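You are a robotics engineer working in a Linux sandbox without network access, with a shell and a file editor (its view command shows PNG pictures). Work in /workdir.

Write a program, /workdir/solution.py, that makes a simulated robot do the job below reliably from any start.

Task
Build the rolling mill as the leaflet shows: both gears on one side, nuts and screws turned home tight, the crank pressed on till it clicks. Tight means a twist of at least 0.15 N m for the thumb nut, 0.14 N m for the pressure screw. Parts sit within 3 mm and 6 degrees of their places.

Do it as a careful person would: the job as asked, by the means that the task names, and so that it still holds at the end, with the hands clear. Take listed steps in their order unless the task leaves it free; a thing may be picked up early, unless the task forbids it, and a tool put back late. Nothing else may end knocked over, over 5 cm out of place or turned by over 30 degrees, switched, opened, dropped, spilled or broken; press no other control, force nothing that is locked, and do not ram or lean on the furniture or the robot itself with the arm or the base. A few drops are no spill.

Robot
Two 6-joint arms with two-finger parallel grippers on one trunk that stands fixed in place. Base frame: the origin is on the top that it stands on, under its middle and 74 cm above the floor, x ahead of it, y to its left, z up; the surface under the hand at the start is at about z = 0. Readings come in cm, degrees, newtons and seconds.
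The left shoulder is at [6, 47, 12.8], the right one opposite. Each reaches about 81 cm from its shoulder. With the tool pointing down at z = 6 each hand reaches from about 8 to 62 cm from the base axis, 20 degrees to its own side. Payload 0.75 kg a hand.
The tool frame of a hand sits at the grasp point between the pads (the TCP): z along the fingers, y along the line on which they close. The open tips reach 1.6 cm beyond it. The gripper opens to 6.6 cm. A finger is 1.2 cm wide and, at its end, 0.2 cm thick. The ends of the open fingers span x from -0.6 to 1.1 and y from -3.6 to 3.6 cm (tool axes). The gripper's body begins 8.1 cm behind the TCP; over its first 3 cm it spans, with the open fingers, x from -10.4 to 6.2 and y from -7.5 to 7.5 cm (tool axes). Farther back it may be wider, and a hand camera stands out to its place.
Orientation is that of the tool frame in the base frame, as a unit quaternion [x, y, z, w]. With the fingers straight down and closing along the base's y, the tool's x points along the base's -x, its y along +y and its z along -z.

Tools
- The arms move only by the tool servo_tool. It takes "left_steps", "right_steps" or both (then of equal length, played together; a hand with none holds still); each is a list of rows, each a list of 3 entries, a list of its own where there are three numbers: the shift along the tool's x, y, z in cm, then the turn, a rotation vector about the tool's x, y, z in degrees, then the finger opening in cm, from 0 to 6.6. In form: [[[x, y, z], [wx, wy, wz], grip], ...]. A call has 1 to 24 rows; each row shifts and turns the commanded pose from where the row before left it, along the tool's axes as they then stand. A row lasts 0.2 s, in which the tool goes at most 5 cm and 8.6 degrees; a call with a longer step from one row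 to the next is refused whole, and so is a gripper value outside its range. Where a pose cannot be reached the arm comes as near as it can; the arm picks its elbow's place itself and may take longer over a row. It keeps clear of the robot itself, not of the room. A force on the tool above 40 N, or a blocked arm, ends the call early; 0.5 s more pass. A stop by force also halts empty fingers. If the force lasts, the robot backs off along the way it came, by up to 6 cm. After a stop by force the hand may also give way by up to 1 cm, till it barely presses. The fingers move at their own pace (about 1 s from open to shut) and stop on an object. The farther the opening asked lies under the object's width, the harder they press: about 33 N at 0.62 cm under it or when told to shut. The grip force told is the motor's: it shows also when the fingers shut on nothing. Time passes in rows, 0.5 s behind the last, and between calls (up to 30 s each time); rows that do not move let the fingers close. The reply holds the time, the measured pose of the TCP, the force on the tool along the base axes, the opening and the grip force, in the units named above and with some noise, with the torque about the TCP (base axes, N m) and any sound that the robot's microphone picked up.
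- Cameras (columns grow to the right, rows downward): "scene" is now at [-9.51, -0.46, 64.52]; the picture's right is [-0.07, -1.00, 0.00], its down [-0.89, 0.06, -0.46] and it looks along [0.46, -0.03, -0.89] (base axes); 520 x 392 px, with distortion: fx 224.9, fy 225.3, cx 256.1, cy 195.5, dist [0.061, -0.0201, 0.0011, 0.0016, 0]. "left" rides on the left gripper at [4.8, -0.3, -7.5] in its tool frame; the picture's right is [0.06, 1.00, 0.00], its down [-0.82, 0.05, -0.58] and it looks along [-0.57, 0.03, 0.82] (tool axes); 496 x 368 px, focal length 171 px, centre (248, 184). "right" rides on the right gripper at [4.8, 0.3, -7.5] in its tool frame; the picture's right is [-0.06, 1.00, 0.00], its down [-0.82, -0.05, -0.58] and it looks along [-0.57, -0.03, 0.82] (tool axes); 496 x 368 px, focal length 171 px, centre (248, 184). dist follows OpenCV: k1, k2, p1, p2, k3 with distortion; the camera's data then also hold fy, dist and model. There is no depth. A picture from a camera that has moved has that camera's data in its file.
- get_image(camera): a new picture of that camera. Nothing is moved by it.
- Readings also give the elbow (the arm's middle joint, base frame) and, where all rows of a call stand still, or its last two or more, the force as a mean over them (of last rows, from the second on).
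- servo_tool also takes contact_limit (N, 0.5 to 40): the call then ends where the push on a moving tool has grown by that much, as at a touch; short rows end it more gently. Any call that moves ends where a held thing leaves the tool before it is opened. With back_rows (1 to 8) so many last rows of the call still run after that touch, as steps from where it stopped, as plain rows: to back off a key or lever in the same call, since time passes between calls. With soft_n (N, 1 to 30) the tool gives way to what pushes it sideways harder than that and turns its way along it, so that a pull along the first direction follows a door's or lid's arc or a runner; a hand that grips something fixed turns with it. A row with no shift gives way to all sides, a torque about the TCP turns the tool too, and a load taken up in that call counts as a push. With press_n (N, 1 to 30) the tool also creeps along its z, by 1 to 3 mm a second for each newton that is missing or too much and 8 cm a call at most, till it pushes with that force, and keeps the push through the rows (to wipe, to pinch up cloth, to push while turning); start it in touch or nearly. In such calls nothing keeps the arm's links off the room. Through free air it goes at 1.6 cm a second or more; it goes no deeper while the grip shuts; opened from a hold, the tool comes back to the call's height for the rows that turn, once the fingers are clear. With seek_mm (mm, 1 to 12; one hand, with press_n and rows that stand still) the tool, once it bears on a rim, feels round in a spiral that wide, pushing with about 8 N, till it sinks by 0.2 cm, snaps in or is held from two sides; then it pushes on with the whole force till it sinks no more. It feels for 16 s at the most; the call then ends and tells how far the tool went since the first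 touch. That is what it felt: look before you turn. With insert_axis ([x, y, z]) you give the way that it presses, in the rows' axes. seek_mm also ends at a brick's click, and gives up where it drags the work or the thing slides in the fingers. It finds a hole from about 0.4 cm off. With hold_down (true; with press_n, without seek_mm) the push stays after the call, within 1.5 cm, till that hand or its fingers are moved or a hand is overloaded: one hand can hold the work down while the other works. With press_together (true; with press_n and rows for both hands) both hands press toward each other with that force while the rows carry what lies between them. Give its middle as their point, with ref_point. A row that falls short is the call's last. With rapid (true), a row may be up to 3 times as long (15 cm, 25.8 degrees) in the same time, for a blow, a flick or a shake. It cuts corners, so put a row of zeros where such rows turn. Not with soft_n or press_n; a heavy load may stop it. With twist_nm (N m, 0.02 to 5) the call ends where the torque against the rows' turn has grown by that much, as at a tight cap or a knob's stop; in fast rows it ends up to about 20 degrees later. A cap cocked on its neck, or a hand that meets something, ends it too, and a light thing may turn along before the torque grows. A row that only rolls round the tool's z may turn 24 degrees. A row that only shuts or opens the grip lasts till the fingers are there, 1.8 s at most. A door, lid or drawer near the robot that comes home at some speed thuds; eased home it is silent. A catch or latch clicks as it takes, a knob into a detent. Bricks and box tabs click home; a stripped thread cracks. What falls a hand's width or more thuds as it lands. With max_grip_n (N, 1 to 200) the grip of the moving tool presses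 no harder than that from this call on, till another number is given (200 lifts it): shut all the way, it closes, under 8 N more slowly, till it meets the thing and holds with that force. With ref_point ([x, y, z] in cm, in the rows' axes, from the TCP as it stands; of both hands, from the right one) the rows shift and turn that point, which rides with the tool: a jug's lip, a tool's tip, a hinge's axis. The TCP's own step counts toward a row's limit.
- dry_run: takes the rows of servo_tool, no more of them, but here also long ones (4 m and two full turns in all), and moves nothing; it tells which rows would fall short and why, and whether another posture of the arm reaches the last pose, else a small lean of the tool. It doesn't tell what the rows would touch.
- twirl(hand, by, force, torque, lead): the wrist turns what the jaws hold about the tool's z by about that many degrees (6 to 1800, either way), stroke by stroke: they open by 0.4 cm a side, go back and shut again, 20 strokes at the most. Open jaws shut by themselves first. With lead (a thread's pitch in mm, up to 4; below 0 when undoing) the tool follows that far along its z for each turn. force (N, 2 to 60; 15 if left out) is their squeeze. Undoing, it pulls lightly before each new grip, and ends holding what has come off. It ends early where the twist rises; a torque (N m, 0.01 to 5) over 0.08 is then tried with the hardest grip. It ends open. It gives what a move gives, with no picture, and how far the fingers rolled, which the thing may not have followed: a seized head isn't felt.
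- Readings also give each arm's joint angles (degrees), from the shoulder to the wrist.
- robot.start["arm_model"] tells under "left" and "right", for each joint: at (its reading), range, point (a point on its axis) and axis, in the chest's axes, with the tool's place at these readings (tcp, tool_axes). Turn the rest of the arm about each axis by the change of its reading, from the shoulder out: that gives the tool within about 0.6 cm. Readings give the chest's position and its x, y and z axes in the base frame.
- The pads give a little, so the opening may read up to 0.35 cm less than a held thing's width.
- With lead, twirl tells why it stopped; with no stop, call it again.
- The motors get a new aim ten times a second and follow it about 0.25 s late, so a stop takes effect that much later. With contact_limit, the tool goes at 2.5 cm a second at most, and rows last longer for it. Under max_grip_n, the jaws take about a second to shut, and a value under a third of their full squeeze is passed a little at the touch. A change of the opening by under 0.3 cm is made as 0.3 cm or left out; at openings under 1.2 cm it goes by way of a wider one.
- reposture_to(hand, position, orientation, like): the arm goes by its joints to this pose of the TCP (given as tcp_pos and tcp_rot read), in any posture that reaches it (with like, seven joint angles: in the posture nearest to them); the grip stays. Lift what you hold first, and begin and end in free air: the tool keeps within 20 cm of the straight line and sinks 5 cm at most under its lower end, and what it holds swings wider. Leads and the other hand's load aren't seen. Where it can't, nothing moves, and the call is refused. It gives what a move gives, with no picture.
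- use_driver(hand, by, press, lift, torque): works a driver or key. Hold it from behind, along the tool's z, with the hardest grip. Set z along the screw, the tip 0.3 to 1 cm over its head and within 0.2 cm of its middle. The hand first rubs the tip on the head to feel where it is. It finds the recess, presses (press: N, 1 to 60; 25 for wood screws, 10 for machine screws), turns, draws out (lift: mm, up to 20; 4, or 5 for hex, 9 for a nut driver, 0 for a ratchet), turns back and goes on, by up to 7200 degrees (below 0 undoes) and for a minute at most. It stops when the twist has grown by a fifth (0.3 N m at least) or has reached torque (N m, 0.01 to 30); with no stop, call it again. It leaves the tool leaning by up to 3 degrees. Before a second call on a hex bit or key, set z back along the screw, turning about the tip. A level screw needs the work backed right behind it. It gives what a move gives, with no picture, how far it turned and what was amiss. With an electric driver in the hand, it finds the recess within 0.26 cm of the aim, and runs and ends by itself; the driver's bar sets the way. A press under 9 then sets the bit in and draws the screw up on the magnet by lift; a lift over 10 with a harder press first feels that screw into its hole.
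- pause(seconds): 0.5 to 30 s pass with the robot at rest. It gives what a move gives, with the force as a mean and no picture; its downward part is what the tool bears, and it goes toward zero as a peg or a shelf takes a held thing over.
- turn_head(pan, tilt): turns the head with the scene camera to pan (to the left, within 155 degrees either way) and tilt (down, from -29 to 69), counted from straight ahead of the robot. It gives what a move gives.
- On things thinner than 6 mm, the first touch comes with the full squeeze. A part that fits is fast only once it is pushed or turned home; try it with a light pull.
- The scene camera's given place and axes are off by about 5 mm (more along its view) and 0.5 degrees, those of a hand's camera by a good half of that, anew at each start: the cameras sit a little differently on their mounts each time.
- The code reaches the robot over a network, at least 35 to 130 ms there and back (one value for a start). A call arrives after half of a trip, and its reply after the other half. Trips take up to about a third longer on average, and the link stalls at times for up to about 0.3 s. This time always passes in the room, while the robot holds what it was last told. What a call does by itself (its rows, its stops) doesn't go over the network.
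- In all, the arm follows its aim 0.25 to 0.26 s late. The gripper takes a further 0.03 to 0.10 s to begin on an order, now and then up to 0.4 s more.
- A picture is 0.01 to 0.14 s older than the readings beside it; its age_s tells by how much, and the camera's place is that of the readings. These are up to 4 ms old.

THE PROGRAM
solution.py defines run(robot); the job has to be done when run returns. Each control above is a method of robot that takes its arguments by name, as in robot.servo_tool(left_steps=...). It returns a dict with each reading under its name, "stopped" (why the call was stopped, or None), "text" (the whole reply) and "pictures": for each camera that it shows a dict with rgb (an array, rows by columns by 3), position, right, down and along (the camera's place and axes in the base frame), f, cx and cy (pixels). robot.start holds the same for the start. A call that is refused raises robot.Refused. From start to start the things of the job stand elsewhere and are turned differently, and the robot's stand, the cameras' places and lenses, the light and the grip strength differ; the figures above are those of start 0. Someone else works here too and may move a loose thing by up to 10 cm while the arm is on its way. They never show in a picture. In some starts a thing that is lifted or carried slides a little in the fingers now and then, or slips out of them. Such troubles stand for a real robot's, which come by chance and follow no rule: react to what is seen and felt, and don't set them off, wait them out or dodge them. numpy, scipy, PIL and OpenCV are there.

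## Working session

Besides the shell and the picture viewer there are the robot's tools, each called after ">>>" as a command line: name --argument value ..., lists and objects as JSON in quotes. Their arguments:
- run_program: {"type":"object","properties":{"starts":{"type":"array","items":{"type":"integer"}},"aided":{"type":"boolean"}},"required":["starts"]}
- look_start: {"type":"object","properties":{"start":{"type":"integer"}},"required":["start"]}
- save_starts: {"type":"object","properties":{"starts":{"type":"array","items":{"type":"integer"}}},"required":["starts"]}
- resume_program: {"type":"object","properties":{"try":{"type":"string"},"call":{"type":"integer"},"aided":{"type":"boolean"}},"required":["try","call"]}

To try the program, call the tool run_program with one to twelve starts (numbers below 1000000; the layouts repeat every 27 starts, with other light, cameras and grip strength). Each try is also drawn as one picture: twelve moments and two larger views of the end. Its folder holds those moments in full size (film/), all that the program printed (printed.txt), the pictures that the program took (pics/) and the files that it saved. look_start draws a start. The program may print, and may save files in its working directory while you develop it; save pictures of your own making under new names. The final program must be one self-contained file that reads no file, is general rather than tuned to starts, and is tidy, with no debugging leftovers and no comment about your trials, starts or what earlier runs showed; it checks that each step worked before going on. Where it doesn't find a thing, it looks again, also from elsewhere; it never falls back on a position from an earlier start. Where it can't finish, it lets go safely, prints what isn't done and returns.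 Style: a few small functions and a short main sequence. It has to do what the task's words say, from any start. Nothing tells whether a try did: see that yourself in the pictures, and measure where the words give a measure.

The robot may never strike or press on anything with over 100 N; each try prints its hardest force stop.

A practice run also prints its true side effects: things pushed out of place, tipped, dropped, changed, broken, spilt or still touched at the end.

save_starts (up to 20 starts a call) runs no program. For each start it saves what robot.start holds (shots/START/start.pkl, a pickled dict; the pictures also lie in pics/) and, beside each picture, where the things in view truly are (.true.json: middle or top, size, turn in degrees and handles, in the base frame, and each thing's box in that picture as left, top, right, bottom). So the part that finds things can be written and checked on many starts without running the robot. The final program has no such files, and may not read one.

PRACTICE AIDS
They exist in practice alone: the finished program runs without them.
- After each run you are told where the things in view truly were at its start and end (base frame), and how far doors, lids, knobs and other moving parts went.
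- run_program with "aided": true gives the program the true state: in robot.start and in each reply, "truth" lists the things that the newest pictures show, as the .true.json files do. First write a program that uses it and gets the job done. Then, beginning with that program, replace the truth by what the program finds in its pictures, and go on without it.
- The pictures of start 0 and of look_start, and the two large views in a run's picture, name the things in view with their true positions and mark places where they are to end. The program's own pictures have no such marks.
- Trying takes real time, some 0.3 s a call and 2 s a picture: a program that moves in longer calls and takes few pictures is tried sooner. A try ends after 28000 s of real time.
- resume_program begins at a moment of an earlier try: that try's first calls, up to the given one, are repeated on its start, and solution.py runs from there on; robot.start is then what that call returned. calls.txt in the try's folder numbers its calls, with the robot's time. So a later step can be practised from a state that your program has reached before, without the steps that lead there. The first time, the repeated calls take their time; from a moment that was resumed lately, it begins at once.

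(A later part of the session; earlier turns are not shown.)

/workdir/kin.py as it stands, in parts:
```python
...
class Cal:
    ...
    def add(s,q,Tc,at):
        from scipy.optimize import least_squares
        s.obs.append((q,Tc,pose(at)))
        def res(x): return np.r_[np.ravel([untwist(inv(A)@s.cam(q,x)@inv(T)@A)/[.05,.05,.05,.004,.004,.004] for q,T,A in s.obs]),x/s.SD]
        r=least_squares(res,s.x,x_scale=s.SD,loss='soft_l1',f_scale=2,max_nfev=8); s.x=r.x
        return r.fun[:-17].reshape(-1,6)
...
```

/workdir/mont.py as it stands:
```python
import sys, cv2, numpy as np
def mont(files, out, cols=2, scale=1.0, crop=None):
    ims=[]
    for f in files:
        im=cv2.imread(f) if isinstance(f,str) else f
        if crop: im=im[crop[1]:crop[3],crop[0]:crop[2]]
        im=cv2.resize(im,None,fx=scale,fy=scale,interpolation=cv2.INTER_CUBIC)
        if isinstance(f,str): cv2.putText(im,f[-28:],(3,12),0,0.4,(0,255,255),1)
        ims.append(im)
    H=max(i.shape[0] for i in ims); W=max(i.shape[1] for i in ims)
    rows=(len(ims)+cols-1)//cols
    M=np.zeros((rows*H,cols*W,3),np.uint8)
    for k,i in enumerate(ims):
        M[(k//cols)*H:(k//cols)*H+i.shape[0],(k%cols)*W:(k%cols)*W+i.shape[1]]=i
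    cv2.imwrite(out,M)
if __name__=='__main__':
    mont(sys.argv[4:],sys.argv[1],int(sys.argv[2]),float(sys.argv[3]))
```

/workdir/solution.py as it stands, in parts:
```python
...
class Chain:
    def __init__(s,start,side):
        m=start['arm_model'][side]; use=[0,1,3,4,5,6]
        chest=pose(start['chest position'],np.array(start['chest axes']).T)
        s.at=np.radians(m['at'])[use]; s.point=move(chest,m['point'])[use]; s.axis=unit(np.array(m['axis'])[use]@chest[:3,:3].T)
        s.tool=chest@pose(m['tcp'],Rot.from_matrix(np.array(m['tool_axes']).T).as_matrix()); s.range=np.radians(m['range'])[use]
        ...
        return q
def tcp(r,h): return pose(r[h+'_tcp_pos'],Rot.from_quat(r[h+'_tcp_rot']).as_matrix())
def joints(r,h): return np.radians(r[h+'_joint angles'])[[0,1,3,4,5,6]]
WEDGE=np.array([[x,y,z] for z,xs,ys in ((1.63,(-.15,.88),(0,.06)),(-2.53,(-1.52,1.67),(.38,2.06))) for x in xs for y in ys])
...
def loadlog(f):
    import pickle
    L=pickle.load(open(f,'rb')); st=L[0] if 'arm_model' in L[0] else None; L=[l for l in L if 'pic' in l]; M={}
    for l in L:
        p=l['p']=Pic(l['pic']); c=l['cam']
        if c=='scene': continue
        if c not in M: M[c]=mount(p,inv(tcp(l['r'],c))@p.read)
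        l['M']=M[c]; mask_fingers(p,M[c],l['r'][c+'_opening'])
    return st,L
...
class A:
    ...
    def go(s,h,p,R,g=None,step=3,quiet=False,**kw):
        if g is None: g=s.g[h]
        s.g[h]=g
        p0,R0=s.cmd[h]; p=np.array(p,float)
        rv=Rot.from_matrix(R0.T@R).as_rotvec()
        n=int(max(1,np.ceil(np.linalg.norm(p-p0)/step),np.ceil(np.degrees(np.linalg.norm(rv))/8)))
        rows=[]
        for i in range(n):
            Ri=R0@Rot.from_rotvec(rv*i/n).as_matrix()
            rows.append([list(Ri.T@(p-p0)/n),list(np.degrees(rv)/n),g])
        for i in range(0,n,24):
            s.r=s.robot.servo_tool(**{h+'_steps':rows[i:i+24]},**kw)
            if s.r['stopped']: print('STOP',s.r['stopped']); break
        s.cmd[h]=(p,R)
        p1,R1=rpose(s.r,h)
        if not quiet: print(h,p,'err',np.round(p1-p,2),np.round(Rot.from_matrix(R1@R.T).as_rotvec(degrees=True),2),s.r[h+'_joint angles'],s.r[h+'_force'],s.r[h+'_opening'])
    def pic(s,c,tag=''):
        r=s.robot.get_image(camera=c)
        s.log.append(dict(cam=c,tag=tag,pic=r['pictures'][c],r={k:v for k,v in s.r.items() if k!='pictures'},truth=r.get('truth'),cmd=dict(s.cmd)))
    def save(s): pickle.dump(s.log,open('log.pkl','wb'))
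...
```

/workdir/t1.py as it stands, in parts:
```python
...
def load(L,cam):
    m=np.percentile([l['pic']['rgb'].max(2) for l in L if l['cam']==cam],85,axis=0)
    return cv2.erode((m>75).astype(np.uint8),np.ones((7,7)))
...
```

```bash
cd /workdir && cat > src/a_geom.py <<'E'
"""Builds the rolling mill with two arms. Lengths are in cm; poses are 4x4 matrices."""
import cv2
import numpy as np
from scipy.optimize import least_squares
from scipy.spatial import ConvexHull
from scipy.spatial.transform import Rotation

# ---------------------------------------------------------------- geometry

X, Y, Z = np.eye(3)
RNG = np.random.default_rng(0)


class Trouble(Exception):
    """A step did not work."""


def norm(v):
    return np.linalg.norm(v, axis=-1)


def unit(v):
    return np.asarray(v, float) / np.maximum(norm(v), 1e-12)[..., None]


def angle(a, b):
    return np.degrees(np.arccos(np.clip(unit(a) @ unit(b), -1, 1)))


def pose(p=(0, 0, 0), R=np.eye(3)):
    T = np.eye(4)
    T[:3, :3], T[:3, 3] = R, p
    return T


def twist(d):
    """The pose for a shift and a rotation vector."""
    return pose(d[:3], cv2.Rodrigues(np.array(d[3:], float))[0])


def untwist(T):
    return np.r_[T[:3, 3], Rotation.from_matrix(T[:3, :3]).as_rotvec()]


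def shift(x=0, y=0, z=0):
    return pose([x, y, z])


def turn(x=0, y=0, z=0):
    return twist(np.radians([0, 0, 0, x, y, z]))


def inv(T):
    return pose(-T[:3, :3].T @ T[:3, 3], T[:3, :3].T)


def move(T, points):
    return np.asarray(points, float) @ T[:3, :3].T + T[:3, 3]


def axes(p, z, y):
    """The pose at p with this z axis and its y axis as near to y as can be."""
    x = unit(np.cross(y, z))
    return pose(p, np.c_[x, np.cross(unit(z), x), unit(z)])


def box(xs, ys, zs):
    return np.array([[x, y, z] for x in xs for y in ys for z in zs], float)


def prism(polygon, span, axis):
    return np.vstack([np.insert(np.array(polygon, float), axis, s, 1) for s in span])


def rod(radii, span, axis=2, at=(0, 0), sides=20):
    a = np.arange(sides) * 2 * np.pi / sides
    ring = np.c_[np.cos(a), np.sin(a)] * 2 / (1 + np.cos(np.pi / sides))
    return np.vstack([prism(ring * r + at, [s], axis) for r, s in zip(np.broadcast_to(radii, len(span)), span)])


def mirrored(solids, axis):
    return solids + [s * (1 - 2 * np.eye(3)[axis]) for s in solids]


class Shape:
    """A union of convex solids, with points sampled along its edges."""

    def __init__(self, solids, step=.2):
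        self.solids, self.corners = solids, np.vstack(solids)
        self.centre = (self.corners.min(0) + self.corners.max(0)) / 2
        self.radius = norm(self.corners - self.centre).max()
        self.planes, rows = [], []
        for corners in solids:
            hull = ConvexHull(corners)
            normals = hull.equations[:, :3]
            self.planes.append(np.unique(hull.equations.round(5), axis=0))
            for (f, k), g in np.ndenumerate(hull.neighbors):
                if g > f and normals[f] @ normals[g] < .9999:
                    a, b = corners[np.delete(hull.simplices[f], k)]
                    n = max(1, round(norm(b - a) / step))
                    rows += [[a + (i + .5) / n * (b - a), unit(b - a), normals[f], normals[g]] for i in range(n)]
        p, t, n1, n2 = np.array(rows).transpose(1, 0, 2)
        cos = (n1 * n2).sum(1)[:, None]
        d1, d2 = .02 * unit(cos * n1 - n2), .02 * unit(cos * n2 - n1)
        c1, c2, e1, e2 = (self.depth(p + d + n / 200) > 0 for d, n in ((d1, n1), (d2, n2), (-d1, n1), (-d2, n2)))
        keep = (~c1 & ~c2) | (~c1 & e1) | (~c2 & e2)
        self.edges = np.stack([p, t, n1, n2], 1)[keep]

    def depth(self, points):
        """How deep each point lies inside (negative outside)."""
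        return np.max([-(points @ q[:, :3].T + q[:, 3]).max(1) for q in self.planes], 0)

    def hides(self, eye, points):
        hit = np.zeros(len(points), bool)
        for q in self.planes:
            rate = (points - eye) @ q[:, :3].T
            t = -(q[:, :3] @ eye + q[:, 3] + .015) / np.where(np.abs(rate) < 1e-9, 1e-9, rate)
            hit |= np.where(rate < 0, t, 0).max(1).clip(0) < np.where(rate >= 0, t, 1).min(1).clip(max=1)
        return hit

    def seen_from(self, eye):
        """The edge samples that show from there, and which of them are rims."""
        p, _, n1, n2 = self.edges.transpose(1, 0, 2)
        a, b = (n1 * (eye - p)).sum(1), (n2 * (eye - p)).sum(1)
        k = np.flatnonzero((a * b < 0) | (((n1 * n2).sum(1) < .7) & (np.maximum(a, b) > 0)))
        k = k[~self.hides(eye, p[k])]
        return self.edges[k], (a * b < 0)[k]

E
cat > src/b_models.py <<'E'

# ---------------------------------------------------------------- the kit and the hand

def flanges(z0, z1):
    return mirrored(mirrored([box([1.555, 1.9], [1.07, 1.35], [z0, z1])], 1), 0)


def bearing_solids():
    groove = [(0, .92), (.39, 1.02), (.68, 1.31), (.78, 1.7)]
    wall = [(.78, 0), (1.555, 0), (1.555, 3.4), (1.03, 3.4), (.78, 3.1)]
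    halves = [wall] + [[(p[0], 0), (q[0], 0), p, q] for p, q in zip(groove, groove[1:])]
    return mirrored([prism(h, [-1.35, 1.35], 1) for h in halves], 0) + flanges(0, 3.4)


def roller_solids(end):
    return [rod(1.7, [-2.9, 2.9], 1), rod(.75, [end, 6.08], 1, sides=14), rod(1.77, [6.08, 7.22], 1)]


def frame_solids():
    rounding = ((0, .25), (.07, .07), (.25, 0), (.95, 0), (1.13, .07), (1.2, .25))
    plate = np.vstack([box([e - 7.5, 7.5 - e], [e - 6.6, 6.6 - e], [z]) for z, e in rounding])
    cheek = [box([-3.58, 3.58], [3.43, 5.37], [1.2, 6.9])] + mirrored([box([1.62, 3.58], [3.43, 5.37], [6.9, 15.6])], 0)
    pins = [rod(.3 if x * y < 0 else .25, [15.6, 17.8 if x * y < 0 else 16.6], 2, (x, y), 10)
            for x in (-2.6, 2.6) for y in (-4.4, 4.4)]
    return [plate, box([-3, 3], [-3.43, 3.43], [1.2, 5])] + mirrored(cheek, 1) + pins


SHAPES = {
    'frame': Shape(frame_solids(), .3),
    'bearing': Shape(bearing_solids(), .15),
    'block': Shape([box([-1.555, 1.555], [-1.35, 1.35], [1, 2.2]), box([-.75, .75], [-1.35, 1.35], [0, 1])]
                   + flanges(1, 2.2), .15),
    'drive roller': Shape(roller_solids(-6.17) + [rod(.56, [-7.7, -6.17], 1, sides=12)]),
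    'top roller': Shape(roller_solids(-5.8)),
    'bridge': Shape([box([-1.36, 1.36], [-3.3, 3.3], [0, 1.4])] + mirrored(
        [box([-3.6, 3.6], [3.3, 5.5], [0, 1.4]), rod(.82, [1.4, 1.8], 2, (0, 4.4), 16)], 1)),
    'nut': Shape([rod(1.1, [0, 1.4], sides=16)], .15),
    'screw': Shape([rod(.35, [0, 4.9], sides=10), rod(1.48, [4.9, 5.95])], .15),
    'crank': Shape([rod(1.17, [0, 2.05]), box([1, 6.75], [-.73, .73], [1.13, 1.84]),
                    rod([.8, 1.17, 1.17, .8], [1.9, 2.2, 6.95, 7.25], 2, (6, 0), 16)]),
}

FINGER = np.vstack([box([-.15, .88], [0, .06], [1.63]), box([-1.52, 1.67], [.38, 2.06], [-2.53])])
FINGER_ROOT = np.vstack([rod(1, [.38, 6], 1, (.9, -3.8), 12), box([-1.9], [.38, 6], [-3.5]),
                         box([-1.9, 1.9], [.3, 6], [-7])])


def fingers(opening, solids=(FINGER, FINGER_ROOT)):
    return mirrored([s + Y * opening / 2 for s in solids], 1)


def fingertips(opening):
    """The edges of the fingers that show clearly in their own hand's camera."""
    tips = Shape(fingers(opening, [FINGER]), .1)
    x, y, z = tips.edges[:, 0].T
    tips.edges = tips.edges[(z > -2.2) & ~((x > .9) & (np.abs(y) < opening / 2 + .39) & (z < .9))]
    return tips

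E
cat > src/c_vision.py <<'E'

# ---------------------------------------------------------------- pictures

def sample(image, uv):
    uv = np.asarray(uv, np.float32)
    values = cv2.remap(image, uv.reshape(len(uv), -1, 2), None, cv2.INTER_LINEAR)
    return values.reshape(uv.shape[:-1] + image.shape[2:])


class Picture:
    """A picture with its camera's pose T; `free` marks the pixels that the hand does not cover."""

    def __init__(self, data):
        R = Rotation.from_matrix(np.c_[data['right'], data['down'], data['along']]).as_matrix()
        self.T, self.rgb = pose(data['position'], R), data['rgb']
        self.f = np.array([data['f'], data.get('fy', data['f'])])
        self.c = np.array([data['cx'], data['cy']]) - .5
        self.dist = np.array(data.get('dist', np.zeros(5)), float)
        self.smooth = cv2.GaussianBlur(self.rgb.astype(np.float32), (0, 0), .6)
        self.free = np.ones(self.rgb.shape[:2], np.uint8)

    def project(self, points):
        p = move(inv(self.T), points)
        x, y = (p[:, :2] / np.maximum(p[:, 2:], .1)).T
        k1, k2, p1, p2, _ = self.dist
        r = np.minimum(x * x + y * y, 4)
        g = 1 + r * (k1 + r * k2) + 2 * p1 * y + 2 * p2 * x
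        return np.c_[x * g + p2 * r, y * g + p1 * r] * self.f + self.c

    def rays(self, uv):
        uv = (np.array(uv, float).reshape(-1, 1, 2) - self.c) / self.f
        xy = cv2.undistortPoints(uv, np.eye(3), self.dist)[:, 0]
        return unit(np.c_[xy, np.ones(len(xy))]) @ self.T[:3, :3].T

    def at_height(self, uv, z):
        rays = self.rays(uv)
        return self.T[:3, 3] + rays * (z - self.T[2, 3]) / np.minimum(rays[:, 2:], -.01)

    def silhouette(self, solids, T):
        mask = np.zeros_like(self.free)
        for corners in solids:
            points = move(T, corners)
            if ((points - self.T[:3, 3]) @ self.T[:3, 2]).max() > .3:
                uv = np.round(self.project(points).clip(-3000, 3000) * 8).astype(np.int32)
                cv2.fillConvexPoly(mask, cv2.convexHull(uv), 1, shift=3)
        return mask

    def outline(self, shape, T, others=()):
        """The shape's visible edge points, their pixels, their outward normals there and which are rims."""
        eye = self.T[:3, 3]
        edges, rim = shape.seen_from(move(inv(T), eye))
        if not len(edges):
            return np.zeros((0, 3)), np.zeros((0, 2)), np.zeros((0, 2)), rim
        p, t, n1, n2 = edges.transpose(1, 0, 2)
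        uv, along, out = (self.project(move(T, p + .05 * d)) for d in (0, t, n1 + n2))
        normals = unit(along - uv) @ [[0, 1], [-1, 0]]
        normals *= np.where((normals * (out - uv)).sum(1) < 0, -1, 1)[:, None]
        depth = (move(T, p) - eye) @ self.T[:3, 2]
        ok = (depth > 1) & (norm(along - uv) * depth > .01 * self.f[0]) & (sample(self.free, uv[:, None])[:, 0] > 0)
        for other, place in others:
            ok &= ~other.hides(move(inv(place), eye), move(inv(place) @ T, p))
        return p[ok], uv[ok], normals[ok], rim[ok]

    def nearest_edges(self, uv, normals, reach):
        """How far along each normal the nearest colour step lies, and how clear it is (0 to 1)."""
        r = max(2.5 * reach, 2)
        d = np.arange(-r - 1, r + 1.01, .5)
        lines = uv[:, None] + d[:, None] * normals[:, None]
        side = (normals @ [[0, 1], [-1, 0]])[:, None]
        profile = sum(sample(self.smooth, lines + k * side) for k in (-1, 0, 1)) / 3
        g = norm(profile[:, 2:] - profile[:, :-2]) * (sample(self.free, lines[:, 1:-1]) > 0)
        before, here, after = g[:, :-2], g[:, 1:-1], g[:, 2:]
        clear = (here >= after) * (here > before) * here ** 2 / (here ** 2 + 36)
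        k = np.arange(len(uv)), (clear * np.exp(-.3 * (d[2:-2] / reach) ** 2)).argmax(1)
        fine = .25 * (before - after)[k] / np.minimum((before - 2 * here + after)[k], -1e-6)
        return d[2:-2][k[1]] + fine.clip(-.5, .5), clear[k]


def fit(pictures, shape, T, spread=(2, 2, 2, .15, .15, .15), reaches=(4, 3, 2, 1.5, 1, 1), others=()):
    """Moves the shape from about T onto the pictures' edges. Gives its pose and the share of rims that match."""
    start, prior = T, np.diag(1 / np.square(spread))
    for reach in reaches:
        rows = []
        for picture in pictures:
            p, uv, normals, rim = picture.outline(shape, T, others)
            if len(p):
                C = inv(picture.T) @ T
                seen = move(C, p)
                a = normals * picture.f / seen[:, 2:]
                G = np.c_[a, -(a * seen[:, :2]).sum(1) / seen[:, 2]] @ C[:3, :3]
                rows.append((np.c_[G, np.cross(p, G)], *picture.nearest_edges(uv, normals, reach), rim))
        if sum(row[3].sum() for row in rows) < 10:
            return T, 0
        J, gap, clear, rim = map(np.concatenate, zip(*rows))
        off, step = untwist(inv(start) @ T), np.zeros(6)
        for _ in range(4):
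            weight = clear / (reach ** 2 + ((gap - J @ step) / .4) ** 2)
            step = np.linalg.solve(J.T @ (J * weight[:, None]) + prior, J.T @ (weight * gap) - prior @ off)
        T = T @ twist(step)
    return T, np.mean((clear * (np.abs(gap - J @ step) < .7))[rim])


def search(pictures, shape, T, scatter, tries, good, **options):
    """Fits from T and from poses scattered round it, till one fit is good."""
    best = T, -1
    for k in range(tries):
        guess = T @ twist(RNG.normal(size=6) * scatter * (k > 0))
        best = max(best, fit(pictures, shape, guess, **options), key=lambda found: found[1])
        if best[1] > good:
            break
    return best

E
cat > src/d_arm.py <<'E'

# ---------------------------------------------------------------- the arms

UPPER_ARM, FOREARM, HAND, ELBOW_OFFSET = 30.594, 30., 19.97, np.arctan(.2)
LOWEST, HIGHEST = np.radians([[-170, -100, 33, -170, -100, -170], [170, 66, 174, 170, 122, 170]])
DEAD_BAND = np.radians([.15, .62, .36, .15, .18, .2])
CALIBRATION_SPREAD = np.r_[np.radians([2, 1.5, 1.5, 4, 3, 3]), .6, .6, .4, np.radians([.5, .5]),
                           .05, .05, .05, np.radians([.3, .3, .3])]
OPEN = 6.6


def about(axis, radians):
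    return cv2.Rodrigues(axis * radians)[0]


def down(x, y, z, heading=0, lean=0):
    """A tool pose with the fingers down, leaning by `lean` toward `heading`, where its camera looks."""
    return shift(x, y, z) @ turn(z=heading) @ turn(y=180 - lean)


class Arm:
    """One arm. It learns where its tool truly is, and leads each joint through its friction."""

    def __init__(self, robot, side):
        self.robot, self.side, self.sign = robot, side, 1 if side == 'left' else -1
        self.shoulder = np.add(robot.start['chest position'], robot.start['arm_model'][side]['point'][1])
        self.errors, self.sightings = np.zeros(len(CALIBRATION_SPREAD)), []
        self.note(robot.start)
        self.aim, self.goal, self.droop, self.way = self.q, self.q, np.zeros(6), np.zeros(6)
        self.grip = OPEN
        self.told_mount = self.mount = inv(self.forward(self.q)) @ Picture(robot.start['pictures'][side]).T

    # Kinematics as read from the motors.

    def forward(self, q):
        waist, forearm = about(Z, q[0]), about(Y, q[1] + q[2])
        wrist = self.elbow(q) + waist @ forearm[:, 2] * FOREARM
        R = waist @ forearm @ about(Z, q[3]) @ about(Y, q[4]) @ about(Z, q[5])
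        return pose(wrist + HAND * R[:, 2], R)

    def elbow(self, q):
        return self.shoulder + about(Z, q[0]) @ about(Y, q[1] + ELBOW_OFFSET)[:, 2] * UPPER_ARM

    def backward(self, T, near):
        """The joint angles for a tool pose, with the wrist turned like `near`."""
        x, y, z = wrist = T[:3, 3] - HAND * T[:3, 2] - self.shoulder
        bend = np.arccos(np.clip((wrist @ wrist - UPPER_ARM ** 2 - FOREARM ** 2) / (2 * UPPER_ARM * FOREARM), -1, 1))
        lift = np.arctan2(np.hypot(x, y), z) - np.arctan2(FOREARM * np.sin(bend), UPPER_ARM + FOREARM * np.cos(bend))
        R = (about(Z, np.arctan2(y, x)) @ about(Y, lift + bend)).T @ T[:3, :3]
        sign = 1 if R[0, 2] * np.cos(near[3]) + R[1, 2] * np.sin(near[3]) >= 0 else -1
        roll, pitch = np.arctan2(sign * R[1, 2], sign * R[0, 2]), sign * np.arccos(np.clip(R[2, 2], -1, 1))
        rest = (about(Z, roll) @ about(Y, pitch)).T @ R
        return np.array([np.arctan2(y, x), lift - ELBOW_OFFSET, bend + ELBOW_OFFSET, roll, pitch,
                         np.arctan2(rest[1, 0], rest[0, 0])])

    # True kinematics: the joints' zero errors, their sag and a shift of the base are added.

    def joint_errors(self, q, errors):
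        reach = np.sin(q[1] + q[2])
        return errors[:6] + np.r_[0, errors[9] * (reach + np.sin(q[1] + ELBOW_OFFSET) - 1.3), errors[10] * (reach - .8), 0, 0, 0]

    def tool_at(self, q, errors):
        return pose(errors[6:9]) @ self.forward(q + self.joint_errors(q, errors))

    def camera_at(self, q, errors):
        return self.tool_at(q, errors) @ self.mount @ twist(errors[11:])

    def joints_for(self, T, near=np.zeros(6)):
        q = self.backward(pose(-self.errors[6:9]) @ T, near)
        return q - self.joint_errors(q - self.errors[:6], self.errors)

    def within_reach(self, q):
        """Inside the joints' ranges, with the left elbow kept in from the wall."""
        return np.all((LOWEST < q) & (q < HIGHEST)) and self.elbow(q)[1] < abs(self.shoulder[1]) + 8

    @property
    def tool(self):
        return self.tool_at(self.q, self.errors)

    def calibrate(self, q, camera, at):
        """Learns the errors from one more true camera pose, which was measured on a thing at `at`."""
        self.sightings.append((q, inv(camera) @ pose(at), pose(-np.array(at))))

        def misfit(errors):
            gaps = [untwist(A @ self.camera_at(joints, errors) @ B) for joints, B, A in self.sightings]
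            return np.r_[np.ravel(gaps / np.repeat([.05, .004], 3)), errors / CALIBRATION_SPREAD]
        self.errors = least_squares(misfit, self.errors, x_scale=CALIBRATION_SPREAD, loss='soft_l1', f_scale=2,
                                    max_nfev=6).x

    # Readings and pictures.

    def note(self, reply):
        self.reply, self.opening = reply, reply[self.side + '_opening']
        T = pose(reply[self.side + '_tcp_pos'], Rotation.from_quat(reply[self.side + '_tcp_rot']).as_matrix())
        self.q = self.backward(T, np.radians(reply[self.side + '_joint angles'][1:]) * -self.sign)
        return reply

    def look(self):
        picture = Picture(self.robot.get_image(camera=self.side)['pictures'][self.side])
        picture.q = self.backward(picture.T @ inv(self.told_mount), self.q)
        picture.T, picture.tool = self.camera_at(picture.q, self.errors), self.tool_at(picture.q, self.errors)
        covered = picture.silhouette(fingers(self.opening), picture.T @ inv(self.mount))
        covered[310:] = 1
        picture.free = cv2.erode(1 - covered, np.ones((5, 5), np.uint8), borderValue=0)
        return picture

    def find_mount(self):
        """Measures where the camera truly sits on the hand, from the open fingers' edges."""
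        picture = self.look()
        picture.T, picture.free = self.mount, np.ones_like(picture.free)
        hand, match = fit([picture], fingertips(self.opening), pose(), (.3, .3, .3, .004, .004, .004),
                          (10, 8, 8, 6, 6, 4, 3, 2, 1.5, 1, 1))
        self.mount = inv(hand) @ self.mount
        return match

    # Motion.

    def line(self, start, T, step):
        """Joint angles along the straight way from the joint angles `start` to the tool pose T."""
        end, begin = self.joints_for(T, start), self.tool_at(start, self.errors)[:3, 3]
        count = int(max(norm(T[:3, 3] - begin) / step, np.degrees(np.abs(end - start)).max() / min(6, 4 * step))) + 1
        path = []
        for t in np.arange(1, count + 1) / count:
            q = start + t * (end - start)
            path.append(self.joints_for(pose(begin + t * (T[:3, 3] - begin), self.tool_at(q, self.errors)[:3, :3]), q))
        return path

    def rows_to(self, aim):
        """The servo rows that take the commanded pose to these joint angles."""
        start, end = self.forward(self.aim), self.forward(aim)
        d = untwist(inv(start) @ end)
        count = int(max(norm(d[:3]) / 4.9, np.degrees(norm(d[3:])) / 8.5)) + 1
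        self.aim = aim
        return [[(about(d[3:], -k / count) @ d[:3] / count).tolist(), np.degrees(d[3:] / count).tolist(), self.grip]
                for k in range(count)]

    def follow(self, path, free=True, **options):
        """Moves through joint angles. After a move in free air it learns how far the arm droops."""
        rows = []
        for q in path:
            self.way = np.clip(self.way + np.degrees(q - self.goal) / .15, -1, 1)
            rows += self.rows_to(q - self.droop + DEAD_BAND * self.way)
            self.goal = q
        for k in range(0, len(rows), 24):
            if self.call('servo_tool', **{self.side + '_steps': rows[k:k + 24]}, **options)['stopped']:
                self.settle()
                return False
        if free:
            self.droop, self.goal = self.droop + np.clip(self.q - self.goal, -.03, .03), self.q
        return True

    def call(self, control, **options):
        return self.note(getattr(self.robot, control)(**options))

    def settle(self):
        """Takes up the commanded pose again after the robot has set it to where the arm stands."""
        self.aim, self.goal, self.way = self.q, self.q, np.zeros(6)

    def go(self, *poses, step=3., **options):
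        path = [self.goal]
        for T in poses:
            path += self.line(path[-1], T, step)
        if not all(self.within_reach(q) for q in path[1:]):
            raise Trouble(f'the {self.side} arm cannot reach there')
        return self.follow(path[1:], **options)

    def set_grip(self, opening, **options):
        self.grip = float(np.clip(opening, 0, OPEN))
        self.call('servo_tool', **{self.side + '_steps': [[[0, 0, 0], [0, 0, 0], self.grip]]}, **options)

E
cat > src/dev.py <<'E'

# ================================================================ development helpers
import pickle, time, os
np.set_printoptions(suppress=True, linewidth=200, precision=2)
def show(T):
    d=untwist(T); return np.r_[d[:3],np.degrees(d[3:])].round(2)
def draw(pic,items=(),scale=3,crop=None,gamma=0.7,others=()):
    im=(255*(pic.rgb[:,:,::-1]/255.)**gamma).astype(np.uint8); im=cv2.resize(im,None,fx=scale,fy=scale,interpolation=cv2.INTER_CUBIC); U=[]
    for i,(shape,T) in enumerate(items):
        shape=SHAPES[shape] if isinstance(shape,str) else shape
        _,uv,n,rim=pic.outline(shape,T,others); U.append(uv)
        for u in uv: cv2.circle(im,tuple(np.round(((u+.5)*scale-.5)*16).astype(int)),10,[(0,0,255),(0,255,0),(255,0,255),(255,255,0)][i%4],-1,cv2.LINE_AA,4)
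    if crop is True:
        U=U[0]; lo,hi=(U.min(0),U.max(0)) if len(U) else (np.zeros(2),np.ones(2)*50)
        crop=np.r_[lo-20,hi+20].clip(0)
    if crop is not None:
        c=(np.array(crop)*scale).astype(int); im=im[c[1]:c[3],c[0]:c[2]]
    return cv2.rotate(im,cv2.ROTATE_180) if not pic.dist.any() else im
def tile(ims,out,cols=4,size=400,tall=None):
    R=[]; tall=tall or size
    for im in ims:
        s=min(size/im.shape[1],tall/im.shape[0]); x=cv2.resize(im,None,fx=s,fy=s,interpolation=cv2.INTER_AREA)[:tall,:size]; t=np.zeros((tall,size,3),np.uint8); t[:x.shape[0],:x.shape[1]]=x; R.append(t)
    while len(R)%cols: R.append(np.zeros((tall,size,3),np.uint8))
    cv2.imwrite(out,np.vstack([np.hstack(R[i:i+cols]) for i in range(0,len(R),cols)]))
def save_arms(name,*arms,**extra):
    pickle.dump(([{k:v for k,v in a.__dict__.items() if k not in('robot','reply')} for a in arms],extra),open(name,'wb'))
def load_arms(name,robot):
    states,extra=pickle.load(open(name,'rb')); arms=[]
    for s in states:
        a=Arm.__new__(Arm); a.__dict__.update(s); a.robot=robot; arms.append(a)
    return arms,extra
class Counter:
    def __init__(s,robot): s.r=robot; s.n=0; s.start=robot.start; s.Refused=robot.Refused; s.truth=robot.start.get('truth')
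    def __getattr__(s,name):
        f=getattr(s.r,name)
        def g(**k):
            s.n+=1; r=f(**k)
            if r.get('truth'): s.truth=r['truth']
            return r
        return g
def said(r):
    return ' | '.join(l for l in r['text'].split('\n') if not l.startswith(('left_','right_','chest','head pan','t:')))[:600]
F0=shift(17.5,2,0)
def calib(a,views):
    for T in views:
        a.go(T); p=a.look()
        F,m=search([p],SHAPES['frame'],F0,[.7,.7,.5,.02,.02,.03],40,.66,reaches=(8,6,5,4,3,2,2,1.5,1,1))
        if m>.55: a.calibrate(p.q,F0@inv(F)@p.T,[17.5,2,9])
        print(a.side,'cal',round(m,2),show(inv(F0)@F),'err',(a.tool-T)[:3,3])
def frame_views(s):
    return [down(22,2+s*22,17,-s*100,0),down(17,2+s*17,13,-s*90,10),down(17,2+s*14,22,-s*60,10),down(17.5,2+s*4.4,22,0,0),down(17.5,2+s*4.4,21,-s*90,0),down(17.5,2+s*4.4,21,-s*160,0),down(17.5,2+s*4.4,23,-s*30,0)]
E
cat > build.sh <<'E'
#!/bin/bash
# build.sh exp.py : development build; without argument: the final program
cd /workdir
if [ -z "$1" ]; then cat src/[a-z]_*.py > solution.py; else cat src/[a-y]_*.py src/dev.py "$@" > solution.py; fi
cat src/[a-y]_*.py src/dev.py > lib.py
python3 -c "import ast;ast.parse(open('solution.py').read())"
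E
chmod +x build.sh; mkdir -p exp; cat > exp/e4.py <<'E'
def run(robot):
    robot=Counter(robot); L,R=Arm(robot,'left'),Arm(robot,'right'); t=time.time()
    for a in (L,R):
        a.go(down(30,a.sign*32,26,-a.sign*50)); print('mount',a.find_mount(),show(a.mount))
    for a in (R,L):
        calib(a,frame_views(a.sign)); a.go(down(28,a.sign*26,26,-a.sign*50)); print(np.degrees(a.errors[:6]),a.errors[6:9],np.degrees(a.droop))
    print('calls',robot.n,time.time()-t); save_arms('state.pkl',L,R)
    # look at the left gripper with the right camera
    P=[]; R.go(down(24,-14,25,90,60))
    for h,g in ((0,6.6),(0,3),(-90,3),(-180,3)):
        L.go(down(24,4,27,h)); L.set_grip(g); p=R.look(); P.append((p,L.tool,L.opening))
    L.set_grip(6.6); L.go(down(28,26,26,-50))
    pickle.dump([(p.__dict__,T,o) for p,T,o in P],open('grip.pkl','wb'))
    tile([draw(p,[(Shape(fingers(o)),T)],2) for p,T,o in P],'grip.png',2,900,670)
    # precision of repeated approaches
    for tgt in (down(17.5,-2.4,21,0),down(17.5,-2.4,21,180),down(12,-25,9,30)):
        R.go(down(20,-14,26,90 if tgt[0,0]>0 else 30),shift(z=26-tgt[2,3])@tgt)
        for k in range(6):
            R.go(shift(.6,0,2.5)@tgt,shift(z=1)@tgt,tgt,step=.7); print(k,show(inv(pose(tgt[:3,3]))@R.tool@inv(tgt)@pose(tgt[:3,3])),np.degrees(R.droop))
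        for k in range(1,5):
            t2=shift(z=-.3*k)@tgt; R.go(t2,step=.7,free=False); print('  down',show(inv(pose(t2[:3,3]))@R.tool@inv(t2)@pose(t2[:3,3])))
        R.go(shift(z=26-tgt[2,3])@tgt)
    for pan,tilt in ((-100,50),(100,50)):
        robot.turn_head(pan=pan,tilt=tilt); robot.get_image(camera='scene')
    print('calls',robot.n,time.time()-t)
E
./build.sh exp/e4.py && python3 -c "
import lib,pickle,numpy as np
class Rb: start=pickle.load(open('shots/3/start.pkl','rb'))
for s in ('left','right'):
    a=lib.Arm(Rb,s); print(np.degrees(a.q),Rb.start[s+'_joint angles'],lib.show(a.mount),a.tool[:3,3])
"
```

```text
[-0.19 -3.92 99.32  0.23 85.29 -0.21] [0.2, -3.8, 0.0, 99.2, -0.2, 85.4, 0.1] [  4.8   -0.3   -7.58 -28.06 -26.46  83.59] [39.55 46.96 20.34]
[ 27.17 -16.64  79.39  -0.11 117.82  27.12] [27.1, -16.6, 0.0, 79.3, 0.0, 117.9, 27.1] [  4.72   0.36  -7.52 -27.   -28.44  90.23] [ 27.03 -36.25  37.02]
```

>>> run_program --starts '[0]' --aided true

```text
start 0: the program ran to its end; ended at 175 s after 93 calls; force stops 0; side effects: none; picture: runs/008_start0/film.png
truly, at the start (base frame, cm): bronze bearing middle [3.0, -18.0, 2.5], turned 123.0 degrees; bronze bearing middle [5.0, -23.0, 2.5], turned -90.0 degrees; bronze bearing middle [3.8, -28.0, 2.5], turned 127.0 degrees; bronze bearing middle [11.8, -16.2, 2.5], turned -90.0 degrees; pressure block middle [11.8, -23.0, 1.9], turned -90.0 degrees; pressure block middle [11.8, -29.8, 1.9], turned -90.0 degrees; drive roller middle [6.4, 23.2, 2.9], turned -76.0 degrees; top roller middle [12.9, 24.2, 2.9], turned -77.0 degrees; mill bridge middle [23.6, 32.9, 1.7], turned -148.0 degrees; thumb nut middle [19.2, -11.2, 0.7], turned 139.0 degrees; pressure screw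 middle [24.2, -12.4, 2.3], turned 168.0 degrees; thumb nut middle [17.9, -21.0, 1.5], turned 90.0 degrees; pressure screw middle [23.9, -17.8, 2.3], turned 145.0 degrees; mill crank middle [21.5, -29.2, 2.0], turned 0.0 degrees; rolling mill leaflet middle [46.7, 14.4, 13.3], turned -76.0 degrees; fittings board middle [14.5, -23.0, 1.5], turned -90.0 degrees
truly, at the end (base frame, cm): bronze bearing middle [3.0, -18.0, 2.5], turned 123.0 degrees; bronze bearing middle [5.0, -23.0, 2.5], turned -90.0 degrees; bronze bearing middle [3.8, -28.0, 2.5], turned 127.0 degrees; bronze bearing middle [11.8, -16.2, 2.5], turned -90.0 degrees; pressure block middle [11.8, -23.0, 1.9], turned -90.0 degrees; pressure block middle [11.8, -29.8, 1.9], turned -90.0 degrees; drive roller middle [6.4, 23.2, 2.9], turned -76.0 degrees; top roller middle [12.9, 24.2, 2.9], turned -77.0 degrees; mill bridge middle [23.6, 32.9, 1.7], turned -148.0 degrees; thumb nut middle [19.2, -11.2, 0.7], turned 139.0 degrees; pressure screw middle [24.2, -12.4, 2.3], turned 168.0 degrees; thumb nut middle [17.9, -21.0, 1.5], turned 90.0 degrees; pressure screw middle [23.9, -17.8, 2.3], turned 145.0 degrees; mill crank middle [21.5, -29.2, 2.0], turned 0.0 degrees; fittings board middle [14.5, -23.0, 1.5], turned -90.0 degrees; rolling mill leaflet middle [46.7, 14.4, 13.3], turned -76.0 degrees
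-0.46] err [ 0.16  0.43 -0.26]
left cal 0.66 [-0.08 -0.1  -0.13 -0.89  0.04 -0.3 ] err [-0.12  0.22  0.04]
left cal 0.65 [ 0.13  0.09  0.03 -0.23 -0.21  0.34] err [-0.27 -0.35 -0.27]
left cal 0.67 [-0.    0.25 -0.08  0.28 -0.   -0.02] err [ 0.03 -0.09  0.07]
left cal 0.58 [ 0.13  0.19  0.09  0.07 -0.13 -0.02] err [ 0.06  0.03 -0.11]
left cal 0.58 [-0.01  0.05  0.   -0.1  -0.12  0.05] err [-0.15 -0.04 -0.01]
[ 0.61 -0.11  1.05 -2.17 -2.48 -0.74] [-0.4   0.32  0.84] [-0.67  0.48 -0.17  0.7  -0.05 -0.76]
calls 34 30.117246389389038
0 [ 0.3   0.24  0.17 -0.14 -0.21 -0.08] [ 0.12  1.01 -0.23 -0.69  0.23  0.08]
1 [-0.16  0.08 -0.05  0.2   0.26  0.03] [ 0.21  0.99 -0.1  -0.39 -0.    0.15]
2 [ 0.01 -0.19 -0.1  -0.37  0.02  0.16] [ 0.17  0.87  0.28 -0.47  0.11 -0.05]
3 [-0.04  0.01  0.03  0.21 -0.2  -0.18] [ 0.28  0.66  0.53 -0.61 -0.19  0.23]
4 [ 0.02  0.11  0.05 -0.03  0.14  0.15] [ 0.24  0.97 -0.03 -0.48  0.13  0.05]
5 [ 0.11  0.02 -0.04 -0.03 -0.09 -0.3 ] [ 0.16  1.08 -0.13 -0.57  0.11  0.26]
  down [ 0.01 -0.02 -0.08  0.09 -0.09 -0.17]
  down [ 0.02 -0.02  0.02  0.09 -0.09 -0.17]
  down [ 0.01 -0.03  0.02  0.09 -0.09 -0.16]
  down [-0.04 -0.01 -0.    0.09 -0.09 -0.15]
0 [ 0.14  0.19  0.08  0.2  -0.21  0.39] [ 0.15  0.87  0.38 -0.63 -0.35 -0.05]
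1 [-0.11 -0.01  0.05 -0.02  0.15 -0.31] [ 0.22  0.83  0.36 -0.5  -0.22  0.33]
2 [ 0.04 -0.03  0.01 -0.03 -0.1   0.39] [ 0.21  0.78  0.41 -0.6  -0.23 -0.08]
3 [ 0.04 -0.    0.03  0.09  0.03 -0.3 ] [ 0.14  0.73  0.43 -0.55 -0.27  0.16]
4 [-0.17  0.09 -0.04 -0.14 -0.08  0.16] [ 0.42  0.9   0.25 -0.66 -0.15  0.28]
5 [ 0.04 -0.08 -0.08  0.09  0.03 -0.19] [ 0.33  0.68  0.74 -0.61 -0.5   0.37]
  down [ 0.01 -0.01  0.21  0.31  0.03  0.04]
  down [0.01 0.02 0.37 0.31 0.03 0.05]
  down [ 0.   -0.01  0.36  0.09  0.02  0.05]
  down [ 0.04  0.05  0.49  0.31 -0.09  0.18]
0 [ 0.34 -0.16 -0.32 -0.64  0.09 -0.47] [ 0.16  0.22  0.5  -0.73 -0.46  0.57]
1 [ 0.13  0.08 -0.06  0.08  0.05  0.1 ] [-0.16  0.47  0.41 -0.65 -0.67  0.1 ]
2 [-0.05 -0.07  0.09 -0.13  0.    0.1 ] [-0.06  0.29  0.36 -0.69 -0.33  0.12]
3 [-0.16 -0.03 -0.13  0.02 -0.06  0.11] [ 0.34  0.26  0.67 -0.75 -0.63  0.44]
4 [ 0.01  0.08  0.14  0.06  0.17 -0.24] [ 0.21  0.25  0.36 -0.55 -0.33  0.45]
5 [ 0.11 -0.12 -0.   -0.36 -0.06  0.14] [-0.    0.31  0.31 -0.74 -0.01  0.2 ]
  down [-0.1   0.05 -0.08  0.02 -0.06 -0.36]
  down [-0.08  0.03 -0.04  0.02 -0.05 -0.35]
  down [-0.11  0.06 -0.09  0.06 -0.15 -0.34]
  down [-0.09  0.08 -0.12  0.06 -0.15 -0.33]
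calls 93 64.65724635124207
```

View /workdir/runs/008_start0/grip.png

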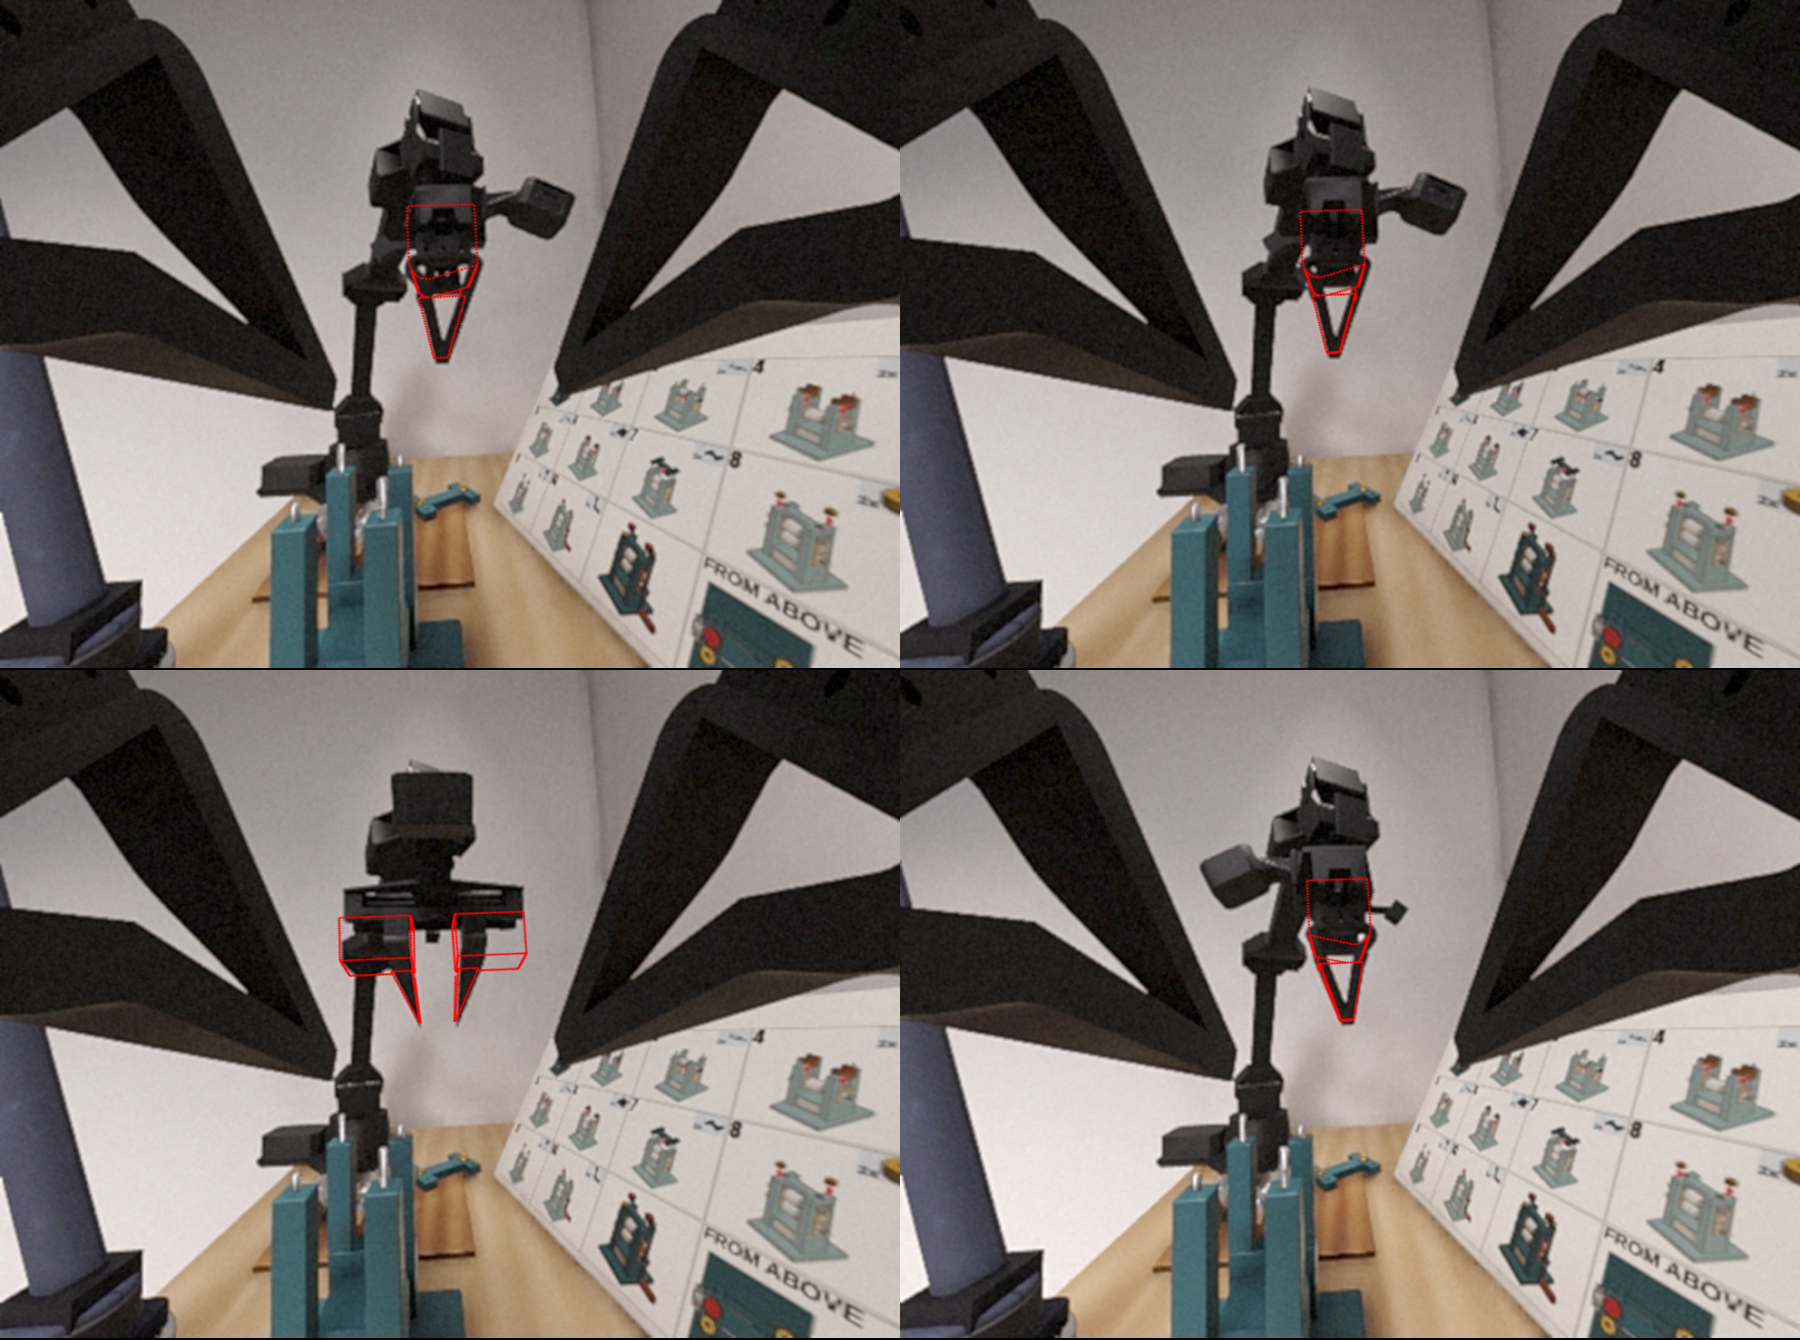

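```bash
cd /workdir && head -14 runs/008_start0/printed.txt; python3 mont.py v/a.png 2 1.2 $(ls runs/008_start0/pics/*scene.png | tail -2)
```

```text
mount 0.9162685 [  4.99  -0.33  -8.04 -28.18 -26.59  83.53]
mount 0.96520764 [  4.34   0.2   -6.84 -26.82 -28.73  90.4 ]
right cal 0.69 [-0.23 -1.19 -0.4  -0.95  1.89  0.05] err [-0.3   0.8   0.32]
right cal 0.74 [-0.23  0.08 -0.04 -0.26  0.87 -0.32] err [ 0.19 -0.06 -0.25]
right cal 0.74 [0.11 0.01 0.03 0.37 0.08 0.12] err [-0.41 -0.07 -0.27]
right cal 0.76 [-0.09 -0.12  0.21 -0.45  0.08 -0.3 ] err [ 0.08  0.   -0.28]
right cal 0.71 [-0.13 -0.15 -0.05 -0.37  0.19 -0.03] err [ 0.03  0.25 -0.02]
right cal 0.71 [ 0.05 -0.08  0.05 -0.22  0.06 -0.09] err [ 0.06 -0.08 -0.05]
right cal 0.78 [-0.01 -0.08  0.05 -0.3  -0.05 -0.13] err [-0.14 -0.09 -0.06]
[ 0.44  0.61  0.36 -0.73 -2.9   0.33] [-0.81  0.02  0.53] [ 0.09 -0.11  0.29 -0.3  -0.21  0.11]
left cal 0.67 [ 0.08  1.17 -1.19  3.49 -1.06 -1.89] err [-0.02 -0.52  0.19]
left cal 0.7 [ 0.11 -0.15 -0.2   0.43 -0.03 -0.46] err [ 0.16  0.43 -0.26]
left cal 0.66 [-0.08 -0.1  -0.13 -0.89  0.04 -0.3 ] err [-0.12  0.22  0.04]
left cal 0.65 [ 0.13  0.09  0.03 -0.23 -0.21  0.34] err [-0.27 -0.35 -0.27]
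```

View /workdir/v/a.png

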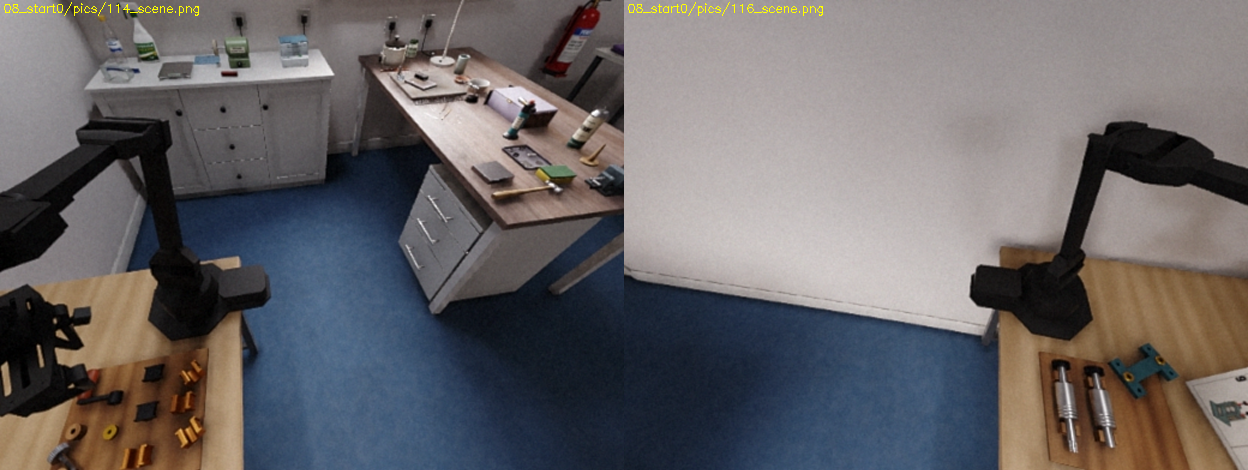

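```bash
cd /workdir && cat > t17.py <<'E'
from lib import *
P=pickle.load(open('runs/008_start0/grip.pkl','rb')); ims=[]
for i,ax in ((3,0),(2,1),(1,0)):
    d,T,o=P[i]; p=Picture.__new__(Picture); p.__dict__=d
    u,z=np.meshgrid(np.arange(-13,13,1/24),np.arange(-26,3,1/24)); pts=np.zeros(u.shape+(3,)); pts[...,ax]=u; pts[...,2]=z
    im=sample(p.rgb,p.project(move(T,pts.reshape(-1,3))).reshape(u.shape+(2,)))[:,:,::-1]; im=(255*(im/255)**.5).astype(np.uint8).copy()
    for k in range(-12,13,2): cv2.line(im,((k+13)*24,0),((k+13)*24,999),(0,255,255) if k else (0,0,255),1); cv2.putText(im,str(k),((k+13)*24,690),0,.4,(0,0,255))
    for k in range(-26,3,2): cv2.line(im,(0,(k+26)*24),(999,(k+26)*24),(0,255,255) if k else (0,0,255),1); cv2.putText(im,str(k),(0,(k+26)*24),0,.4,(0,0,255))
    ims.append(im); print(move(inv(T),p.T[:3,3]))
cv2.imwrite('v/a.png',np.hstack(ims))
E
python3 t17.py
```

```text
[-0.53 26.33  2.41]
[-26.48  -0.12   2.47]
[  0.09 -26.12   2.3 ]
```

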